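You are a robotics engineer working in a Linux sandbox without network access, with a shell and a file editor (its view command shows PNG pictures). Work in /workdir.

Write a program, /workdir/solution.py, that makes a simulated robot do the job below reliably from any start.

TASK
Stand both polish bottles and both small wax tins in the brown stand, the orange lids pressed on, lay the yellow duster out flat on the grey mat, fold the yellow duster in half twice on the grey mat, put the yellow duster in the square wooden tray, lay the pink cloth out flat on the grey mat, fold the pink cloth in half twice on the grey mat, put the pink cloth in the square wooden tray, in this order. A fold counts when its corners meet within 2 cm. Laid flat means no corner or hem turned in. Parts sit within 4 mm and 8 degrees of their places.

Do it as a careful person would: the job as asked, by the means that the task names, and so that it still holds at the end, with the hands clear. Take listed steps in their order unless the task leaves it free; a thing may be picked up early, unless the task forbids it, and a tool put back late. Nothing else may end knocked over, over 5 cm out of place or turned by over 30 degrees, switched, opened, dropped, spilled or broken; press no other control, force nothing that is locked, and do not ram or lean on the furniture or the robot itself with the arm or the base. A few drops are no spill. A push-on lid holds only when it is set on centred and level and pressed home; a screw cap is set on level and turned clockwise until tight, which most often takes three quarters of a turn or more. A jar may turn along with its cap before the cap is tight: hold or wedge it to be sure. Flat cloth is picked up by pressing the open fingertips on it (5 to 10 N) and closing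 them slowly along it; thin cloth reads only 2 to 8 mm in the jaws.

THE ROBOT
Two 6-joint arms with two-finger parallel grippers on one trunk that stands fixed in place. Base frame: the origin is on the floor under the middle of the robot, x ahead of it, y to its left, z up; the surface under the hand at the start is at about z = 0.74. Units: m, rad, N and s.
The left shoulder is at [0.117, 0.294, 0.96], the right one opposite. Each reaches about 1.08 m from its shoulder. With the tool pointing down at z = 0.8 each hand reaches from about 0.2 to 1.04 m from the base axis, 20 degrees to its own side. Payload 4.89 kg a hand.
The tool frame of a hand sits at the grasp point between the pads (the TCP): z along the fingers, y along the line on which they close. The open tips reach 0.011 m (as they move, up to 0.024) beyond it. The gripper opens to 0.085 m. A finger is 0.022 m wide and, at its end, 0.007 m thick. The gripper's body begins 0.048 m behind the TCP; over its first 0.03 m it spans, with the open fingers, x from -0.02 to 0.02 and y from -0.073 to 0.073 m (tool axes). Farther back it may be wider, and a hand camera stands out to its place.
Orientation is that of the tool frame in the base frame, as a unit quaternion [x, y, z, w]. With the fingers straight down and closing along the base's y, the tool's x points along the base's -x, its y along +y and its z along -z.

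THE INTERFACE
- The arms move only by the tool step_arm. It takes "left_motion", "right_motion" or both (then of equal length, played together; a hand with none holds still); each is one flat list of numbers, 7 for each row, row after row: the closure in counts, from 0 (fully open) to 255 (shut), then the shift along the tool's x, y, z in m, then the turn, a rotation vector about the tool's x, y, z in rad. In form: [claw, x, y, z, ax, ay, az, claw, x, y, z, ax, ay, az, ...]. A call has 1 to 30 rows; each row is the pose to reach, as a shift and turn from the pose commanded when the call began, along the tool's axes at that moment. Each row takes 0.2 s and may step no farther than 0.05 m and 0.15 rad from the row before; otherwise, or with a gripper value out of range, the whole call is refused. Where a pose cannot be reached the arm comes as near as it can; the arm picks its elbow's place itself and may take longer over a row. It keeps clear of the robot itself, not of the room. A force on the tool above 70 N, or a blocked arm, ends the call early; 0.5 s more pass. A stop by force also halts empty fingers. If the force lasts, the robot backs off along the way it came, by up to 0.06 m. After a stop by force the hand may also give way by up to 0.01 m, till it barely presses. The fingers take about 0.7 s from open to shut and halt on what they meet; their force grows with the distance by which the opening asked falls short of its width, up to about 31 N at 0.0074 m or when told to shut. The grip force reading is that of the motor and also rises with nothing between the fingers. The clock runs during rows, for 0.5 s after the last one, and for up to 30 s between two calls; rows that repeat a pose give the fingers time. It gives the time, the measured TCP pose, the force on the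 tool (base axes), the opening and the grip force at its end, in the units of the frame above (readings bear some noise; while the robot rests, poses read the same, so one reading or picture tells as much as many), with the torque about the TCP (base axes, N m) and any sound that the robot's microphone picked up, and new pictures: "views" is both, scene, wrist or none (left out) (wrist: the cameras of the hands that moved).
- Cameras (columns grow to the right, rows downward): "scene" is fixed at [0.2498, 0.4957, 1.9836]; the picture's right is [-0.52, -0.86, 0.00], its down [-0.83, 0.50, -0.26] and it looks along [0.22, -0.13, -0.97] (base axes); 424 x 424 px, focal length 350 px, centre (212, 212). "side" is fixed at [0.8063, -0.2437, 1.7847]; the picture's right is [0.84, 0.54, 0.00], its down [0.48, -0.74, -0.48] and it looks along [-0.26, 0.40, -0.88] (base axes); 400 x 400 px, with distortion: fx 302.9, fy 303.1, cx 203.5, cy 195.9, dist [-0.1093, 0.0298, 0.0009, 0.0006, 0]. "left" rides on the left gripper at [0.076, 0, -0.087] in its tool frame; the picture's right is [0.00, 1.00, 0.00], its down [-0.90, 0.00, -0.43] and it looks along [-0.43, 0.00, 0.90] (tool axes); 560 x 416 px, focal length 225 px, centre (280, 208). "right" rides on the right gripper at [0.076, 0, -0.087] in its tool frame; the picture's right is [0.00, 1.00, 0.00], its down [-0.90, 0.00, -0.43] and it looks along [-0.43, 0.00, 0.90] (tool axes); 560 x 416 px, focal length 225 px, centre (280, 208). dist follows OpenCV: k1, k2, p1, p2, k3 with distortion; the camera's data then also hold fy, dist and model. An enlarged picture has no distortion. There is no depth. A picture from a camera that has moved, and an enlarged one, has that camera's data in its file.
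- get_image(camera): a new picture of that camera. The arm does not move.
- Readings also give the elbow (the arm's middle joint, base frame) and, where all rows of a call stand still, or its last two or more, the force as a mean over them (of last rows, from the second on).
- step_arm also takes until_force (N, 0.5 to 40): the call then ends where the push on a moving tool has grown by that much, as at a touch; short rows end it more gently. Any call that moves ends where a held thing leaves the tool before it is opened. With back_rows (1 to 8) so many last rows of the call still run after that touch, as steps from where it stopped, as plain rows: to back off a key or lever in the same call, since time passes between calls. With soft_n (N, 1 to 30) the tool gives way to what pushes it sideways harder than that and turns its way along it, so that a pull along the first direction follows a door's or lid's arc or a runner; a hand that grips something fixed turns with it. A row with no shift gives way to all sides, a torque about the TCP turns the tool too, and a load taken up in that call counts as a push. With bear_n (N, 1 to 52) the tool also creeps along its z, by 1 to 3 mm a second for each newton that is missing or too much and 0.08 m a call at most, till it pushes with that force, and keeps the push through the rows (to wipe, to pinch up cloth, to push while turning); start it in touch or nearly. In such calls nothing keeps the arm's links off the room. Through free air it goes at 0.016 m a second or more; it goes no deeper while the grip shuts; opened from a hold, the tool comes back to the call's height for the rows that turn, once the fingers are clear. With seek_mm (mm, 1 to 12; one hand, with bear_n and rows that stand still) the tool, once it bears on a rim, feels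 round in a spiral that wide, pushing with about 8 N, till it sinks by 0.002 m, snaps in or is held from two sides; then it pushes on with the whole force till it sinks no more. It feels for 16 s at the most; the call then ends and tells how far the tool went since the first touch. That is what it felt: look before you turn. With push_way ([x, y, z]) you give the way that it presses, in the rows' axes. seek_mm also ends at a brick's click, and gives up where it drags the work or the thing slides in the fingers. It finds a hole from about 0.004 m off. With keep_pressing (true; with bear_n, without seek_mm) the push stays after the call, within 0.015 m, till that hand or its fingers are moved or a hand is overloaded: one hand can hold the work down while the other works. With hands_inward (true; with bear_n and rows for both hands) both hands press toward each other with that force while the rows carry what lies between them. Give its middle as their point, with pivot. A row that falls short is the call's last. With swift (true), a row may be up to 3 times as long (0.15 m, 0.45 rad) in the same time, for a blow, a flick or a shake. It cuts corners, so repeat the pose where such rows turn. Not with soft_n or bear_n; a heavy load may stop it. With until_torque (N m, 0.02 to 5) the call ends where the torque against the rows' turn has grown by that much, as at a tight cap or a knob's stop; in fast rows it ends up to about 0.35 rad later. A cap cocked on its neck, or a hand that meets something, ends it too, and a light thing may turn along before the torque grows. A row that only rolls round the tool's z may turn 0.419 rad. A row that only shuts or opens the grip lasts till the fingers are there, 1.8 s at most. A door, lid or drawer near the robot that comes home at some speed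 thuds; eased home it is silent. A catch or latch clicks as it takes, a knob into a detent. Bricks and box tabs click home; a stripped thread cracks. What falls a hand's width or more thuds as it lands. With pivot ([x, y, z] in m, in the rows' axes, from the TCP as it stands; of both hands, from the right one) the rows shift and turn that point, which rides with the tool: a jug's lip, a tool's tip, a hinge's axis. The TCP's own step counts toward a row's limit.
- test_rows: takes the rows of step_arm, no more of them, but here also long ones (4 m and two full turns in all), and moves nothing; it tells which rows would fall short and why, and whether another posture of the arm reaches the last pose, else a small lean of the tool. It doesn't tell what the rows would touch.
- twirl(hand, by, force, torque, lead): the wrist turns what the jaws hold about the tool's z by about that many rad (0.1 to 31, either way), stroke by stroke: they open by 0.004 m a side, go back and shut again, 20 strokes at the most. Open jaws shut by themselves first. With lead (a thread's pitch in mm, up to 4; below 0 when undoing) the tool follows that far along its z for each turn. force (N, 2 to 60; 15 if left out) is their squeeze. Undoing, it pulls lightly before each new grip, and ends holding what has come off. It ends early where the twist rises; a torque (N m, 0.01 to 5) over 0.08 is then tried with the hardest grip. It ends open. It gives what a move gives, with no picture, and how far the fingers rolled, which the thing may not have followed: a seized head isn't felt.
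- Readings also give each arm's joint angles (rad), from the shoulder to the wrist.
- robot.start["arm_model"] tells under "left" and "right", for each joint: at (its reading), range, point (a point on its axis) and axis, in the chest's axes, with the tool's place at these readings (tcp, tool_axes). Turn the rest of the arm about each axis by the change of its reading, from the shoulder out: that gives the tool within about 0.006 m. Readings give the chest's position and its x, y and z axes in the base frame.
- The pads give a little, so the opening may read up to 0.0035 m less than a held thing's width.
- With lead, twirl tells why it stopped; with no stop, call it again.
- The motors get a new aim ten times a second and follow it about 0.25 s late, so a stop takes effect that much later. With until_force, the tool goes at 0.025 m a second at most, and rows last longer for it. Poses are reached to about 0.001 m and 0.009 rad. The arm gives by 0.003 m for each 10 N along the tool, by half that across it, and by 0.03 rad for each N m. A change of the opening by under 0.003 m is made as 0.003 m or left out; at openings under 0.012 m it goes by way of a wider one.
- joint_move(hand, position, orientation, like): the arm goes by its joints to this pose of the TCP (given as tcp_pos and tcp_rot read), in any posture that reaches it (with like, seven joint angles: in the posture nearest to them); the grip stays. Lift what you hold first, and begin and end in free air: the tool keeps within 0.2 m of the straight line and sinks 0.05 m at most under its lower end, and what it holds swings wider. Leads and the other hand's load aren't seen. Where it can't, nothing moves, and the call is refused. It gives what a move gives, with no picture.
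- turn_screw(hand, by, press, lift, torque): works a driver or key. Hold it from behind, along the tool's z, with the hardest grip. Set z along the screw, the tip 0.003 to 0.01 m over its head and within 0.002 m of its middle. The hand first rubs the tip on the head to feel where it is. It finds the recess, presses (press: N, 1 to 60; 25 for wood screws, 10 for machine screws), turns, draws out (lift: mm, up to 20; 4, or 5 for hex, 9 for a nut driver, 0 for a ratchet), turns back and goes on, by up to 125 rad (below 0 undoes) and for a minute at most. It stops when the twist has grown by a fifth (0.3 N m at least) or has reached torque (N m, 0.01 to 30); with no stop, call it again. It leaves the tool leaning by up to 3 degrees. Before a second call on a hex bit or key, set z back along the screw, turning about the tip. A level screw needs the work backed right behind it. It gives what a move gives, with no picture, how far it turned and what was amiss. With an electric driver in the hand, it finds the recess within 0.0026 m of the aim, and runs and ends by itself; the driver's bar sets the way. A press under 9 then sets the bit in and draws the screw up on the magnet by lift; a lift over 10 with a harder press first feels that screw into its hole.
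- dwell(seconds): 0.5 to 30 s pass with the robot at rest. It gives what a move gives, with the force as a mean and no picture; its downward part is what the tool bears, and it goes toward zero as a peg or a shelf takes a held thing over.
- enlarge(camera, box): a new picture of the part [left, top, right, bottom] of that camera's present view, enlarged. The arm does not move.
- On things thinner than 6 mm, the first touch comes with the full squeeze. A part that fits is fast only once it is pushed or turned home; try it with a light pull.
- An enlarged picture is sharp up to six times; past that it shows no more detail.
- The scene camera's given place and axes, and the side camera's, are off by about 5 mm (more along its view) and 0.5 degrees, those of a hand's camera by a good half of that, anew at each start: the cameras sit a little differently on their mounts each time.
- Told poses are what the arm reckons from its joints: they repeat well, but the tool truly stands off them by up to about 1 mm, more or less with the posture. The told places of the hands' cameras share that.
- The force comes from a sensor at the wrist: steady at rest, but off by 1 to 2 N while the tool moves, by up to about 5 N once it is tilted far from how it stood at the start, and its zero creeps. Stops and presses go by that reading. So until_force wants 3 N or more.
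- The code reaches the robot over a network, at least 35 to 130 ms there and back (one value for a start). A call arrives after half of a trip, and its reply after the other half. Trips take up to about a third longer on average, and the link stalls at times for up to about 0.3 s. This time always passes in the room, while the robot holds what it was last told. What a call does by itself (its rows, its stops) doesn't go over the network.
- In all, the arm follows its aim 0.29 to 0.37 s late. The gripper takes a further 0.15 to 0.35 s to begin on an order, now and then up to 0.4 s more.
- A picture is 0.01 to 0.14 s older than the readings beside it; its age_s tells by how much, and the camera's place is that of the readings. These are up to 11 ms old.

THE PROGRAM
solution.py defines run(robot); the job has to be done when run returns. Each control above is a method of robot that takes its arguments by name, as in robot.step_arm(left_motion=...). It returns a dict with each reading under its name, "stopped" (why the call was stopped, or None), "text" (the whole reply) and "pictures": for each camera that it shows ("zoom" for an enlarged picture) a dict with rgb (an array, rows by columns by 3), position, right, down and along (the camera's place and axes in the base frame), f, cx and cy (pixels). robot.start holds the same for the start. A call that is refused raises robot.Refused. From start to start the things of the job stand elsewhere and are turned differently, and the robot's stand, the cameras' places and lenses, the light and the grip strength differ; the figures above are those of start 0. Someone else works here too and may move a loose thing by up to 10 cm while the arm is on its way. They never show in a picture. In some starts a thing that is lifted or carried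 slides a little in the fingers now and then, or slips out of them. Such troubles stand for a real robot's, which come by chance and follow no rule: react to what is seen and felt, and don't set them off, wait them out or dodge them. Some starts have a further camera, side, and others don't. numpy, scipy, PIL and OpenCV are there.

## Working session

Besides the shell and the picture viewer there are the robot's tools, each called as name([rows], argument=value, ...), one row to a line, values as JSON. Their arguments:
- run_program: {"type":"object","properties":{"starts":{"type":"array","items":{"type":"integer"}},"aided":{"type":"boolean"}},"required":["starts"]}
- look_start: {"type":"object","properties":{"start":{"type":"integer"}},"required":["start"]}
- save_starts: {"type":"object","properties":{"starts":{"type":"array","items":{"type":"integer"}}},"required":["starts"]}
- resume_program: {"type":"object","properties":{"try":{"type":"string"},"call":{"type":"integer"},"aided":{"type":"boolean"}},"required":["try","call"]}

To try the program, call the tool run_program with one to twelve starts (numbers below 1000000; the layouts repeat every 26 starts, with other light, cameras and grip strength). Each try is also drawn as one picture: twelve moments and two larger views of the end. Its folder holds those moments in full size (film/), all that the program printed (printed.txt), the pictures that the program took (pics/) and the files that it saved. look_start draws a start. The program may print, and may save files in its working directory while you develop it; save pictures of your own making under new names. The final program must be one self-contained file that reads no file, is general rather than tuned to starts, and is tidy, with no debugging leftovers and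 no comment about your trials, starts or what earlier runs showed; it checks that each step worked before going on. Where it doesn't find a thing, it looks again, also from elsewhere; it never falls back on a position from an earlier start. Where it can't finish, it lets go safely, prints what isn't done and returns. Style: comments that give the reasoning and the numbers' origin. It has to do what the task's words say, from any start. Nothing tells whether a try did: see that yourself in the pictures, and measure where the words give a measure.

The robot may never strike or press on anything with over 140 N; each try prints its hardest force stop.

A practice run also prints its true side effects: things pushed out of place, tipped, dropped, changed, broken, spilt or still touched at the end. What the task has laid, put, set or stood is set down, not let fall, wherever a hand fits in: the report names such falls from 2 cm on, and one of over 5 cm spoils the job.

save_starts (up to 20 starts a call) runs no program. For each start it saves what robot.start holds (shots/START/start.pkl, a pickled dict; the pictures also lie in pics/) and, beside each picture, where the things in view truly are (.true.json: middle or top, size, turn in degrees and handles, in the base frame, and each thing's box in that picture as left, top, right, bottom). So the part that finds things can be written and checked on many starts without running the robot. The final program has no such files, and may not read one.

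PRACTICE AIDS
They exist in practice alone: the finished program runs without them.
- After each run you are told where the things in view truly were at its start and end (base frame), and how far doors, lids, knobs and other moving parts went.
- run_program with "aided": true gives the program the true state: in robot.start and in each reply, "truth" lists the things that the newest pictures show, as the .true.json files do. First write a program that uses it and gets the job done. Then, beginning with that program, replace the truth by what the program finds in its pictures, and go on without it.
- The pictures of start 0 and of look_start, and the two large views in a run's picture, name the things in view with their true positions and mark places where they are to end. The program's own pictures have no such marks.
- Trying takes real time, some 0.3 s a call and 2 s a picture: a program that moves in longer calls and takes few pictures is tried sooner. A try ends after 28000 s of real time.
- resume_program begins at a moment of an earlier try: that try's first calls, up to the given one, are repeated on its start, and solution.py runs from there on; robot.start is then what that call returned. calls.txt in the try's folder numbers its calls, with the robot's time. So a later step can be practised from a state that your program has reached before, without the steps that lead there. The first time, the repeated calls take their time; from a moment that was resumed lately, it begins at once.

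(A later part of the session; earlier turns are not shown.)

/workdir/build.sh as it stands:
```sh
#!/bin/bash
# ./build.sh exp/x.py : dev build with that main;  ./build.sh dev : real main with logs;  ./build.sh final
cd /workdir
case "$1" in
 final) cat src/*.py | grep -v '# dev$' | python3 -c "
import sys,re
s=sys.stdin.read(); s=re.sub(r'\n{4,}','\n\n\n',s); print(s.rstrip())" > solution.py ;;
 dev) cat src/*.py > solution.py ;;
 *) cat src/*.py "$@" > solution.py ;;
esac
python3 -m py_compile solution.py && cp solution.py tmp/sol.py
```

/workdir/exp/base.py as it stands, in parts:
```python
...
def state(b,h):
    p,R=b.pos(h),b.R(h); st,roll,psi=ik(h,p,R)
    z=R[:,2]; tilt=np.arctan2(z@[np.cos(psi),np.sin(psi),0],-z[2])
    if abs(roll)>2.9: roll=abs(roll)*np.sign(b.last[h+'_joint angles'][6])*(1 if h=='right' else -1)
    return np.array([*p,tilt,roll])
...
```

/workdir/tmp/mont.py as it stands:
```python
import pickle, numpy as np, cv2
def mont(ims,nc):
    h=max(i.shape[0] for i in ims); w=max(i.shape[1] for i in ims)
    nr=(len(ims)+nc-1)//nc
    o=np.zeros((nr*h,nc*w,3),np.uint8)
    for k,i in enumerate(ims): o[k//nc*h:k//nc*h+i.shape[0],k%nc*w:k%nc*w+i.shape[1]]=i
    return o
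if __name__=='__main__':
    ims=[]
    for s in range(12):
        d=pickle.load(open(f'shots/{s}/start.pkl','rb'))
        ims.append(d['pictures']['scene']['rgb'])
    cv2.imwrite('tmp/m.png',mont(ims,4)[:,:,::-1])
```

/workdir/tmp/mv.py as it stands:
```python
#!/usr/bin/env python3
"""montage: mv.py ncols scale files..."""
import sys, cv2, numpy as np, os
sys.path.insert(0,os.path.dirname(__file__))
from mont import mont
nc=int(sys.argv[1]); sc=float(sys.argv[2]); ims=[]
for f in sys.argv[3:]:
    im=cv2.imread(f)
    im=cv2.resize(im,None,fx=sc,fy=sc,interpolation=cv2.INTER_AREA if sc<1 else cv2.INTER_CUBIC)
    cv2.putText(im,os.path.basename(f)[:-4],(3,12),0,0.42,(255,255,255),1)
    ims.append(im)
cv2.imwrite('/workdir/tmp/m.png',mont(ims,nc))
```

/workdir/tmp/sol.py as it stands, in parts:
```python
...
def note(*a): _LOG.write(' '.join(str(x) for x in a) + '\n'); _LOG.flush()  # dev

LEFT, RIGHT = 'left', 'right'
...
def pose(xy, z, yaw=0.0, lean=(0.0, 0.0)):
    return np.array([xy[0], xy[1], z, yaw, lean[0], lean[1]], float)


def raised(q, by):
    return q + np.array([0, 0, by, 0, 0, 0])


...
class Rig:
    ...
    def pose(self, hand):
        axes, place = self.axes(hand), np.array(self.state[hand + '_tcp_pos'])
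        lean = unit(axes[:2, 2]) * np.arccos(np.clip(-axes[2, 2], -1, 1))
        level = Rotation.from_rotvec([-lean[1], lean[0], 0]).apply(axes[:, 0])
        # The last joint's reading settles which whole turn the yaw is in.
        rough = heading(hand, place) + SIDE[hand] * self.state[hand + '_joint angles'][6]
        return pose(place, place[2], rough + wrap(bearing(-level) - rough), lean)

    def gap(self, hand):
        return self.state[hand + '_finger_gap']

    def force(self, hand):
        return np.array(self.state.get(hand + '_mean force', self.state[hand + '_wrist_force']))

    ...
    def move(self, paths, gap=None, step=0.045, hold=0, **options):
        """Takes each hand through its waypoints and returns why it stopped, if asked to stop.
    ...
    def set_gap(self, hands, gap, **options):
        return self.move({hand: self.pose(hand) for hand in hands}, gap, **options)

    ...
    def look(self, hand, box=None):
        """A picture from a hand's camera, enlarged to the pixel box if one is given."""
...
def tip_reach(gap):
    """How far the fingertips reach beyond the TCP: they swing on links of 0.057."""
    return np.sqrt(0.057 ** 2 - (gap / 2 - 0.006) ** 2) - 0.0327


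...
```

run_program(starts=[0,4], aided=true)

```text
start 0: the program ran to its end; ended at 162 s after 123 calls; force stops 0; side effects: none; picture: runs/010_start0/film.png
truly, at the start (base frame, m): small wax tin middle [0.389, 0.098, 0.758], turned -119.0 degrees; polish bottle middle [0.403, 0.02, 0.783], turned -70.0 degrees; small wax tin middle [0.46, -0.109, 0.758], turned 14.0 degrees; polish bottle middle [0.405, -0.044, 0.783], turned 100.0 degrees; orange tin lid middle [0.504, -0.019, 0.747], turned 24.0 degrees; orange tin lid middle [0.488, 0.121, 0.747], turned 47.0 degrees; yellow duster middle [0.484, 0.774, 0.757], its own corners [[0.518, 0.657, 0.745], [0.52, 0.746, 0.741], [0.417, 0.857, 0.769], [0.557, 0.741, 0.741]], 23% lying open; grey mat top [0.605, 0.405, 0.742], turned -90.0 degrees; cloth tray top [0.791, -0.004, 0.747], turned -91.0 degrees; pink cloth middle [0.738, 0.828, 0.761], its own corners [[0.747, 0.925, 0.741], [0.729, 0.854, 0.741], [0.682, 0.793, 0.783], [0.725, 0.887, 0.741]], 23% lying open; brown polish stand middle [0.59, -0.006, 0.755], turned -90.0 degrees; square wooden tray middle [0.791, -0.004, 0.757], turned -91.0 degrees
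truly, at the end (base frame, m): small wax tin middle [0.389, 0.098, 0.758], turned -119.0 degrees; polish bottle middle [0.59, -0.048, 0.797], turned -75.0 degrees; small wax tin middle [0.46, -0.109, 0.758], turned 14.0 degrees; polish bottle middle [0.59, -0.105, 0.797], turned 101.0 degrees; orange tin lid middle [0.504, -0.019, 0.747], turned 24.0 degrees; orange tin lid middle [0.488, 0.121, 0.747], turned 47.0 degrees; yellow duster middle [0.484, 0.774, 0.757], its own corners [[0.518, 0.657, 0.745], [0.52, 0.746, 0.741], [0.417, 0.857, 0.769], [0.557, 0.741, 0.741]], 23% lying open; grey mat top [0.605, 0.405, 0.742], turned -90.0 degrees; cloth tray top [0.791, -0.004, 0.747], turned -91.0 degrees; pink cloth middle [0.738, 0.828, 0.761], its own corners [[0.747, 0.925, 0.741], [0.729, 0.854, 0.741], [0.682, 0.793, 0.783], [0.725, 0.887, 0.741]], 23% lying open; brown polish stand middle [0.59, -0.006, 0.755], turned -90.0 degrees; square wooden tray middle [0.791, -0.004, 0.757], turned -91.0 degrees

start 4: the program crashed; ended at 188 s after 130 calls; force stops 0; side effects: none; picture: runs/010_start4/film.png
truly, at the start (base frame, m): small wax tin middle [0.603, -0.519, 0.758], turned -146.0 degrees; polish bottle middle [0.615, -0.437, 0.783], turned -141.0 degrees; small wax tin middle [0.684, -0.509, 0.758], turned 162.0 degrees; polish bottle middle [0.767, -0.455, 0.783], turned 123.0 degrees; orange tin lid middle [0.61, -0.313, 0.747], turned 65.0 degrees; orange tin lid middle [0.751, -0.331, 0.747], turned 87.0 degrees; yellow duster middle [0.75, 0.447, 0.761], its own corners [[0.77, 0.332, 0.741], [0.776, 0.414, 0.741], [0.716, 0.541, 0.757], [0.744, 0.373, 0.752]], 19% lying open; grey mat top [0.855, 0.005, 0.742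], turned -90.0 degrees; cloth tray top [1.027, -0.394, 0.747], turned -89.0 degrees; pink cloth middle [0.995, 0.378, 0.759], its own corners [[1.006, 0.479, 0.741], [0.982, 0.394, 0.741], [0.96, 0.345, 0.783], [0.971, 0.466, 0.741]], 26% lying open; brown polish stand middle [0.84, -0.406, 0.755], turned -90.0 degrees
truly, at the end (base frame, m): small wax tin middle [0.841, -0.315, 0.772], turned -123.0 degrees; polish bottle middle [0.84, -0.448, 0.797], turned -128.0 degrees; small wax tin middle [0.842, -0.384, 0.772], turned -156.0 degrees; polish bottle middle [0.841, -0.506, 0.797], turned -145.0 degrees; orange tin lid middle [0.61, -0.313, 0.747], turned 65.0 degrees; orange tin lid middle [0.842, -0.384, 0.786], turned 169.0 degrees; yellow duster middle [0.75, 0.447, 0.761], its own corners [[0.77, 0.332, 0.741], [0.776, 0.414, 0.741], [0.716, 0.541, 0.757], [0.744, 0.373, 0.752]], 19% lying open; grey mat top [0.855, 0.005, 0.742], turned -90.0 degrees; cloth tray top [1.027, -0.394, 0.747], turned -89.0 degrees; pink cloth middle [0.995, 0.378, 0.759], its own corners [[1.006, 0.479, 0.741], [0.982, 0.394, 0.741], [0.96, 0.345, 0.783], [0.971, 0.466, 0.741]], 26% lying open; brown polish stand middle [0.84, -0.406, 0.755], turned -90.0 degrees; square wooden tray middle [1.027, -0.394, 0.757], turned -89.0 degrees; orange t-shirt middle [0.805, -0.744, 0.752], its own corners (two of the hem, then the upper outer ends) [[0.611, -0.741, 0.745], [0.607, -0.754, 0.765], [0.759, -0.826, 0.759], [0.754, -0.664, 0.759]], the middle of its top edge [0.915, -0.758, 0.759], 37% lying open
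Traceback (most recent call last):
  File "solution.py", line 824, in run
    rig.move({hand: at_height(rig.pose(hand), 0.9)})
    ~~~~~~~~^^^^^^^^^^^^^^^^^^^^^^^^^^^^^^^^^^^^^^^^
  File "solution.py", line 439, in move
    raise Trouble('a hand fell short of its pose')
<run_path>.Trouble: a hand fell short of its pose
```

```bash
cd /workdir && grep -v '^stock\|^stand' runs/010_start0/log.txt | tail -12 | cut -c1-250; echo; grep -v '^stock\|^stand' runs/010_start4/log.txt | sed "s/'size': \[[^]]*\], //g; s/'name': //g; s/'box': \[[^]]*\]//g" | cut -c1-420
```

```text
again []
TROUBLE the tin has been moved
measure tin [0.388 0.098] 0.776 (array([0.3885, 0.0978]), np.float64(0.023181165638387662))
again []
TROUBLE the tin has been moved
measure tin [0.388 0.098] 0.776 (array([0.3883, 0.0978]), np.float64(0.02318300451445462))
again []
TROUBLE the tin has been moved
measure tin [0.388 0.098] 0.776 (array([0.3884, 0.0978]), np.float64(0.023185879813995797))
again []
TROUBLE the tin has been moved
end 162.1 235.8418571949005

mat [0.856 0.01 ] 0.11539168030251074
mount [ 6.6886  4.241  -7.5419 -0.1825 -1.5581 -0.3289] 674 0.0008836791157723345 0.00019373928030486098
mat [0.856 0.006] 0.10630373190377505
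mount [-0.9201  1.234  -1.0104 -0.6628 -1.86    2.1635] 654 0.0011780915949491516 0.0001261482004391648
measure bottle [ 0.766 -0.454] 0.827 (array([ 0.767, -0.455]), np.float64(0.009528712470146462))
again [array([ 0.763, -0.456])]
gripped 0.0333 29.3 [-0.0003 -0.0002  0.0003  0.0029  0.      0.002 ] [ 0.15 -0.11  0.13]
hole (array([ 0.8404, -0.5058]), np.float64(0.0180913541936276)) [ 0.0004 -0.0002]
truth before [ 0.8404 -0.5058] [{'polish bottle', 'centre': [0.615, -0.437, 0.783], 'yaw': -141.0, 'tilt': 0, 'foot_top_z': [0.74, 0.827]}, {'polish bottle', 'centre': [0.841, -0.506, 0.821], 'yaw': -145.0, 'tilt': 0, 'foot_top_z': [0.778, 0.865]}]
down bottle stopped in row 14 (right hand): the force on the tool changed by as much as was asked; the commanded pose now lies on the row's line, as far along as the tool got 0.7539991099053762 [-0.1 -0.2  0.6] None
after [{'polish bottle', 'centre': [0.615, -0.437, 0.783], 'yaw': -141.0, 'tilt': 0, 'foot_top_z': [0.74, 0.827]}, {'polish bottle', 'centre': [0.841, -0.506, 0.797], 'yaw': -145.0, 'tilt': 0, 'foot_top_z': [0.754, 0.841]}]
measure bottle [ 0.614 -0.436] 0.827 (array([ 0.6145, -0.4374]), np.float64(0.009511143562748882))
again [array([ 0.6125, -0.4414])]
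gripped 0.0336 29.9 [-0.0002  0.0001  0.0003  0.0073  0.0056 -0.0007] [-0.03 -0.42  0.44]
hole (array([ 0.8395, -0.4477]), np.float64(0.018144866776771802)) [-0.0005 -0.0001]
truth before [ 0.8395 -0.4477] [{'polish bottle', 'centre': [0.839, -0.448, 0.821], 'yaw': -128.0, 'tilt': 0, 'foot_top_z': [0.778, 0.865]}, {'polish bottle', 'centre': [0.841, -0.506, 0.797], 'yaw': -145.0, 'tilt': 0, 'foot_top_z': [0.754, 0.841]}]
down bottle stopped in row 14 (right hand): the force on the tool changed by as much as was asked; the commanded pose now lies on the row's line, as far along as the tool got 0.7538999864730576 [ 0.5 -0.5  0.1] None
after [{'polish bottle', 'centre': [0.84, -0.448, 0.797], 'yaw': -128.0, 'tilt': 0, 'foot_top_z': [0.754, 0.841]}, {'polish bottle', 'centre': [0.841, -0.506, 0.797], 'yaw': -145.0, 'tilt': 0, 'foot_top_z': [0.754, 0.841]}]
measure tin [ 0.684 -0.51 ] 0.776 (array([ 0.684 , -0.5095]), np.float64(0.023103253192469538))
again [array([ 0.684 , -0.5105])]
gripped 0.0467 30.0 [ 0.0003 -0.0004 -0.0002  0.0006  0.0016 -0.0037] [ 0.31 -0.21  0.2 ]
hole (array([ 0.8399, -0.384 ]), np.float64(0.02428579108989128)) [-0.0001 -0.    ]
truth before [ 0.8399 -0.384 ] [{'small wax tin', 'centre': [0.603, -0.519, 0.758], 'yaw': -146.0, 'tilt': 0, 'foot_top_z': [0.74, 0.776]}, {'small wax tin', 'centre': [0.84, -0.384, 0.796], 'yaw': -156.0, 'tilt': 0, 'foot_top_z': [0.778, 0.814]}, {'orange tin lid', 'centre': [0.61, -0.313, 0.747], 'yaw': 65.0, 'tilt': 0, 'foot_top_z': [0.74, 0.753]}, {'orange tin lid', 'centre': [0.751, -0.331, 0.747], 'yaw': 87.0, 
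down tin stopped in row 16 (right hand): the force on the tool changed by as much as was asked; the commanded pose now lies on the row's line, as far along as the tool got 0.7540026342359596 [ 0.2 -0.5  1.3] None
after [{'small wax tin', 'centre': [0.603, -0.519, 0.758], 'yaw': -146.0, 'tilt': 0, 'foot_top_z': [0.74, 0.776]}, {'small wax tin', 'centre': [0.84, -0.384, 0.772], 'yaw': -156.0, 'tilt': 0, 'foot_top_z': [0.754, 0.79]}, {'orange tin lid', 'centre': [0.61, -0.313, 0.747], 'yaw': 65.0, 'tilt': 0, 'foot_top_z': [0.74, 0.753]}, {'orange tin lid', 'centre': [0.751, -0.331, 0.747], 'yaw': 87.0, 'tilt': 0, 'foot_top_z': [
measure tin [ 0.602 -0.52 ] 0.776 (array([ 0.6026, -0.5193]), np.float64(0.023099963892935976))
again [array([ 0.6026, -0.5203])]
gripped 0.046 29.2 [ 0.0003  0.0004 -0.0005  0.0002 -0.0017 -0.0011] [ 0.14 -0.47  0.21]
hole (array([ 0.84 , -0.315]), np.float64(0.02429120905064874)) [-0.  0.]
truth before [ 0.84  -0.315] [{'small wax tin', 'centre': [0.841, -0.315, 0.796], 'yaw': -123.0, 'tilt': 0, 'foot_top_z': [0.778, 0.814]}, {'small wax tin', 'centre': [0.84, -0.384, 0.772], 'yaw': -156.0, 'tilt': 0, 'foot_top_z': [0.754, 0.79]}, {'orange tin lid', 'centre': [0.61, -0.313, 0.747], 'yaw': 65.0, 'tilt': 0, 'foot_top_z': [0.74, 0.753]}, {'orange tin lid', 'centre': [0.751, -0.331, 0.747], 'yaw': 87.0, 't
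down tin stopped in row 15 (right hand): the force on the tool changed by as much as was asked; the commanded pose now lies on the row's line, as far along as the tool got 0.7542004916994708 [ 0.3 -0.3  0.3] None
after [{'small wax tin', 'centre': [0.84, -0.315, 0.772], 'yaw': -123.0, 'tilt': 0, 'foot_top_z': [0.754, 0.79]}, {'small wax tin', 'centre': [0.84, -0.384, 0.772], 'yaw': -156.0, 'tilt': 0, 'foot_top_z': [0.754, 0.79]}, {'orange tin lid', 'centre': [0.61, -0.313, 0.747], 'yaw': 65.0, 'tilt': 0, 'foot_top_z': [0.74, 0.753]}, {'orange tin lid', 'centre': [0.751, -0.331, 0.747], 'yaw': 87.0, 'tilt': 0, 'foot_top_z': [0
measure lid [ 0.75  -0.332] 0.7535 (array([ 0.7505, -0.3309]), np.float64(0.02517444905118369))
again [array([ 0.7485, -0.3309])]
gripped 0.0507 28.9 [-0.0002  0.0001 -0.0002  0.0071 -0.004  -0.0003] [ 0.07 -0.21  0.04]
measure tin [ 0.84  -0.384] 0.7900026342359596 (array([ 0.8402, -0.3837]), np.float64(0.0231490566390535))
truth before [ 0.8402 -0.3837] [{'orange tin lid', 'centre': [0.61, -0.313, 0.747], 'yaw': 65.0, 'tilt': 0, 'foot_top_z': [0.74, 0.753]}, {'orange tin lid', 'centre': [0.84, -0.384, 0.806], 'yaw': 169.0, 'tilt': 0, 'foot_top_z': [0.799, 0.813]}]
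down lid stopped in row 8 (right hand): the force on the tool changed by as much as was asked; the commanded pose now lies on the row's line, as far along as the tool got 0.7888008717165738 [-0.3 -0.5 -0.7] None
[{'orange tin lid', 'centre': [0.61, -0.313, 0.747], 'yaw': 65.0, 'tilt': 0, 'foot_top_z': [0.74, 0.753]}, {'orange tin lid', 'centre': [0.841, -0.384, 0.796], 'yaw': 169.0, 'tilt': 0, 'foot_top_z': [0.789, 0.803]}] [{'small wax tin', 'centre': [0.84, -0.315, 0.772], 'yaw': -123.0, 'tilt': 0, 'foot_top_z': [0.754, 0.79]}, {'small wax tin', 'centre': [0.84, -0.384, 0.772], 'yaw': -156.0, 'tilt': 0, 'foot_top_z': [0.75
press 10 0.7800007477625065 [-0.64 -0.57  7.32] dict_keys(['stopped', 'text', 'time', 'left_tcp_pos', 'left_tcp_rot', 'left_wrist_force', 'left_mean force', 'left_ft_torque', 'left_finger_gap', 'left_grip_force', 'left_joint angles', 'left_elbow', 'right_tcp_pos', 'right_tcp_rot', 'right_wrist_force', 'right_mean force', 'right_ft_torque', 'right_finger_gap', 'right_grip_force', 'right_joint angles', 'right_elbow', "
[{'orange tin lid', 'centre': [0.61, -0.313, 0.747], 'yaw': 65.0, 'tilt': 0, 'foot_top_z': [0.74, 0.753]}, {'orange tin lid', 'centre': [0.841, -0.384, 0.787], 'yaw': 169.0, 'tilt': 0, 'foot_top_z': [0.78, 0.793]}]
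press 20 0.7777006238096791 [-2.59 -0.64 17.86] 
[{'orange tin lid', 'centre': [0.61, -0.313, 0.747], 'yaw': 65.0, 'tilt': 0, 'foot_top_z': [0.74, 0.753]}, {'orange tin lid', 'centre': [0.841, -0.384, 0.786], 'yaw': 169.0, 'tilt': 0, 'foot_top_z': [0.78, 0.793]}]
  !! 183.9 ['heard: snap']
press 30 0.7673005597123812 [-3.85 -0.3  23.54] 
[{'orange tin lid', 'centre': [0.61, -0.313, 0.747], 'yaw': 65.0, 'tilt': 0, 'foot_top_z': [0.74, 0.753]}, {'orange tin lid', 'centre': [0.841, -0.384, 0.785], 'yaw': 169.0, 'tilt': 0, 'foot_top_z': [0.779, 0.792]}]
```

```bash
cd /workdir && python3 tmp/mv.py 3 1 $(ls runs/010_start0/pics/*.png | tail -2) $(ls runs/010_start4/pics/*.png | tail -13 | sed -n '1p;8,10p'); tail -5 runs/010_start4/calls.txt | cut -c1-300
```

```text
126 181.4 s enlarge
127 183.9 s step_arm
128 184.0 s enlarge
129 186.4 s step_arm
130 187.7 s step_arm
```

View /workdir/tmp/m.png

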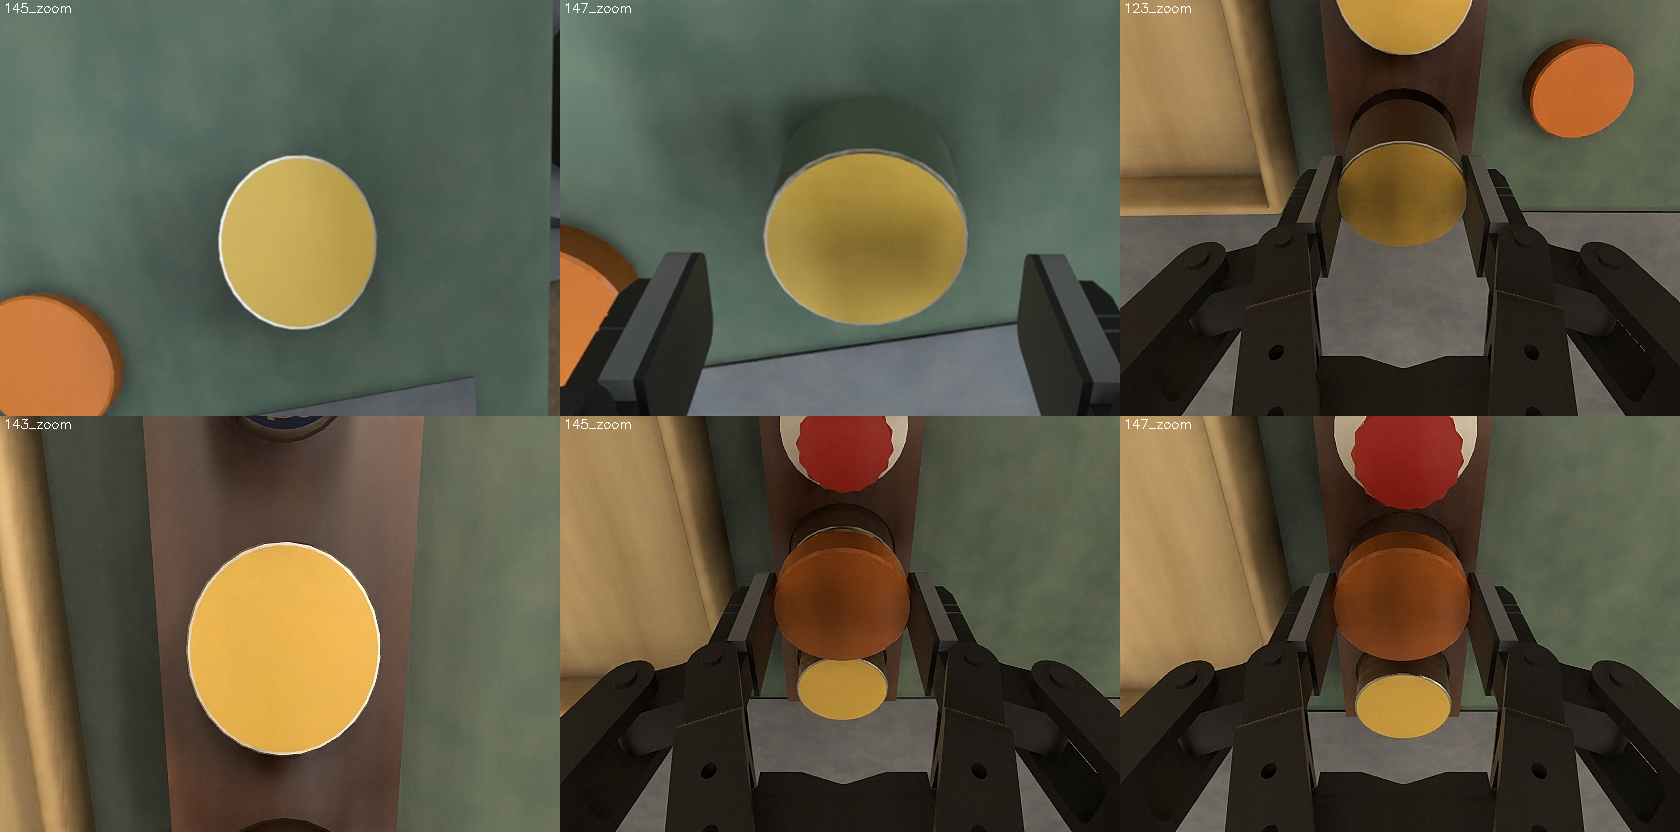

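```bash
cd /workdir && sed -n '118,130p' runs/010_start4/calls.txt; cat > exp/s3.py <<'EOF'


def run(robot):
    rig = Rig(robot); hand = RIGHT
    rig.opening[hand] = 0.04
    def show(tag): note(tag, rig.state['time'], rig.pose(hand)[:3], rig.force(hand), rig.state[hand + '_wrist_force'], rig.gap(hand))
    show('start')
    rig.move({hand: rig.pose(hand)}, hold=8, bear_n=12); show('press12')
    rig.state = robot.dwell(seconds=0.5); show('dwell')
    rig.set_gap([hand], 0.065); show('open')
    g = raised(rig.pose(hand), 0.025)
    rig.move({hand: g}); show('up'); note(g[:3])
    rig.set_gap([hand], 0.03); show('narrow')
    rig.move({hand: raised(g, -0.03)}, step=0.002, until_force=4); show('touch'); note(rig.pose(hand)[2] - tip_reach(0.03))
    for f in (20, 28, 35):
        rig.move({hand: rig.pose(hand)}, hold=6, bear_n=f); show('press %d' % f)
    rig.state = robot.dwell(seconds=0.5); show('dwell')
    try:
        rig.move({hand: g})
    except Trouble as e: note(e)
    show('up')
    rig.move({hand: raised(g, -0.03)}, step=0.002, until_force=4); show('touch'); note(rig.pose(hand)[2] - tip_reach(0.03))
    rig.move({hand: g})
    rig.look(hand); note([t for t in rig.truth if 'lid' in t['name']])
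EOF
./build.sh exp/s3.py
```

```text
118 172.1 s enlarge
119 174.0 s step_arm
120 174.1 s enlarge
121 176.1 s step_arm
122 176.2 s enlarge
123 178.7 s step_arm
124 178.8 s enlarge
125 181.3 s step_arm
126 181.4 s enlarge
127 183.9 s step_arm
128 184.0 s enlarge
129 186.4 s step_arm
130 187.7 s step_arm
```

resume_program(try="010_start4", call=121, aided=true)

```text
start 4: the program ran to its end; ended at 198 s after 14 calls; force stops 0; side effects: none; picture: runs/011_start4/film.png
truly, at the start (base frame, m): small wax tin middle [0.603, -0.519, 0.758], turned -146.0 degrees; polish bottle middle [0.615, -0.437, 0.783], turned -141.0 degrees; small wax tin middle [0.684, -0.509, 0.758], turned 162.0 degrees; polish bottle middle [0.767, -0.455, 0.783], turned 123.0 degrees; orange tin lid middle [0.61, -0.313, 0.747], turned 65.0 degrees; orange tin lid middle [0.751, -0.331, 0.747], turned 87.0 degrees; yellow duster middle [0.75, 0.447, 0.761], its own corners [[0.77, 0.332, 0.741], [0.776, 0.414, 0.741], [0.716, 0.541, 0.757], [0.744, 0.373, 0.752]], 19% lying open; grey mat top [0.855, 0.005, 0.742], turned -90.0 degrees; cloth tray top [1.027, -0.394, 0.747], turned -89.0 degrees; pink cloth middle [0.995, 0.378, 0.759], its own corners [[1.006, 0.479, 0.741], [0.982, 0.394, 0.741], [0.96, 0.345, 0.783], [0.971, 0.466, 0.741]], 26% lying open; brown polish stand middle [0.84, -0.406, 0.755], turned -90.0 degrees
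truly, at the end (base frame, m): small wax tin middle [0.84, -0.315, 0.772], turned -123.0 degrees; polish bottle middle [0.84, -0.448, 0.797], turned -128.0 degrees; small wax tin middle [0.841, -0.384, 0.772], turned -156.0 degrees; polish bottle middle [0.841, -0.506, 0.797], turned -145.0 degrees; orange tin lid middle [0.61, -0.313, 0.747], turned 65.0 degrees; orange tin lid middle [0.841, -0.384, 0.787], turned 169.0 degrees; yellow duster middle [0.75, 0.447, 0.761], its own corners [[0.77, 0.332, 0.741], [0.776, 0.414, 0.741], [0.716, 0.541, 0.757], [0.744, 0.373, 0.752]], 19% lying open; grey mat top [0.855, 0.005, 0.742], turned -90.0 degrees; cloth tray top [1.027, -0.394, 0.747], turned -89.0 degrees; pink cloth middle [0.995, 0.378, 0.759], its own corners [[1.006, 0.479, 0.741], [0.982, 0.394, 0.741], [0.96, 0.345, 0.783], [0.971, 0.466, 0.741]], 26% lying open; brown polish stand middle [0.84, -0.406, 0.755], turned -90.0 degrees; square wooden tray middle [1.027, -0.394, 0.757], turned -89.0 degrees; orange t-shirt middle [0.805, -0.744, 0.752], its own corners (two of the hem, then the upper outer ends) [[0.611, -0.741, 0.745], [0.607, -0.754, 0.765], [0.759, -0.826, 0.759], [0.754, -0.664, 0.759]], the middle of its top edge [0.915, -0.758, 0.759], 37% lying open
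```

```bash
cd /workdir && cat runs/011_start4/log.txt | cut -c1-400
```

```text
start 176.1 [ 0.8405 -0.3842  0.8122] [-0.3 -0.5 -0.7] [-0.3, -0.5, -0.7] 0.0507
press12 178.7 [ 0.8408 -0.3839  0.803 ] [-1.14 -0.61  9.26] [-0.7, -0.7, 11.6] 0.0507
dwell 179.7 [ 0.8408 -0.3839  0.803 ] [-0.55 -0.75 11.48] [-0.5, -0.7, 11.6] 0.0507
  !! 181.5 ['heard: snap']
open 181.5 [ 0.8407 -0.384   0.8023] [-0.05 -0.23  0.4 ] [-0.2, -0.3, -0.1] 0.0648
up 182.4 [ 0.8403 -0.3839  0.822 ] [-0.5 -0.1 -0.5] [-0.5, -0.1, -0.5] 0.0648
[ 0.8407 -0.384   0.8273]
narrow 183.8 [ 0.8404 -0.3837  0.8222] [-0.37 -0.29 -0.41] [-0.2, -0.4, -0.6] 0.03
touch 185.5 [ 0.8406 -0.3837  0.817 ] [-0.3 -0.5  0.5] [-0.3, -0.5, 0.5] 0.03
0.7934150108821187
press 20 187.6 [ 0.8411 -0.384   0.8165] [-2.11  0.47 16.53] [-1.8, 0.9, 19.5] 0.0308
press 28 190.6 [ 0.8417 -0.3841  0.8164] [-4.18  0.32 26.85] [-4.3, 1.1, 27.5] 0.0279
press 35 192.8 [ 0.8418 -0.3841  0.8162] [-4.99  0.15 33.99] [-5.9, -0.5, 35.2] 0.0279
dwell 193.8 [ 0.8419 -0.384   0.8163] [-5.84 -0.53 35.17] [-6.0, -0.6, 35.4] 0.0279
up 194.8 [ 0.8412 -0.3841  0.8167] [ 2.2 -0.2 14.5] [2.2, -0.2, 14.5] 0.0272
touch 195.9 [ 0.8412 -0.3844  0.8173] [0.7 0.  1.9] [0.7, 0.0, 1.9] 0.0264
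0.7937150108821188
[{'name': 'orange tin lid', 'centre': [0.61, -0.313, 0.747], 'size': [0.052, 0.052, 0.014], 'yaw': 65.0, 'tilt': 0, 'foot_top_z': [0.74, 0.753]}, {'name': 'orange tin lid', 'centre': [0.841, -0.384, 0.787], 'size': [0.052, 0.052, 0.014], 'yaw': 169.0, 'tilt': 0, 'foot_top_z': [0.78, 0.794]}]
```

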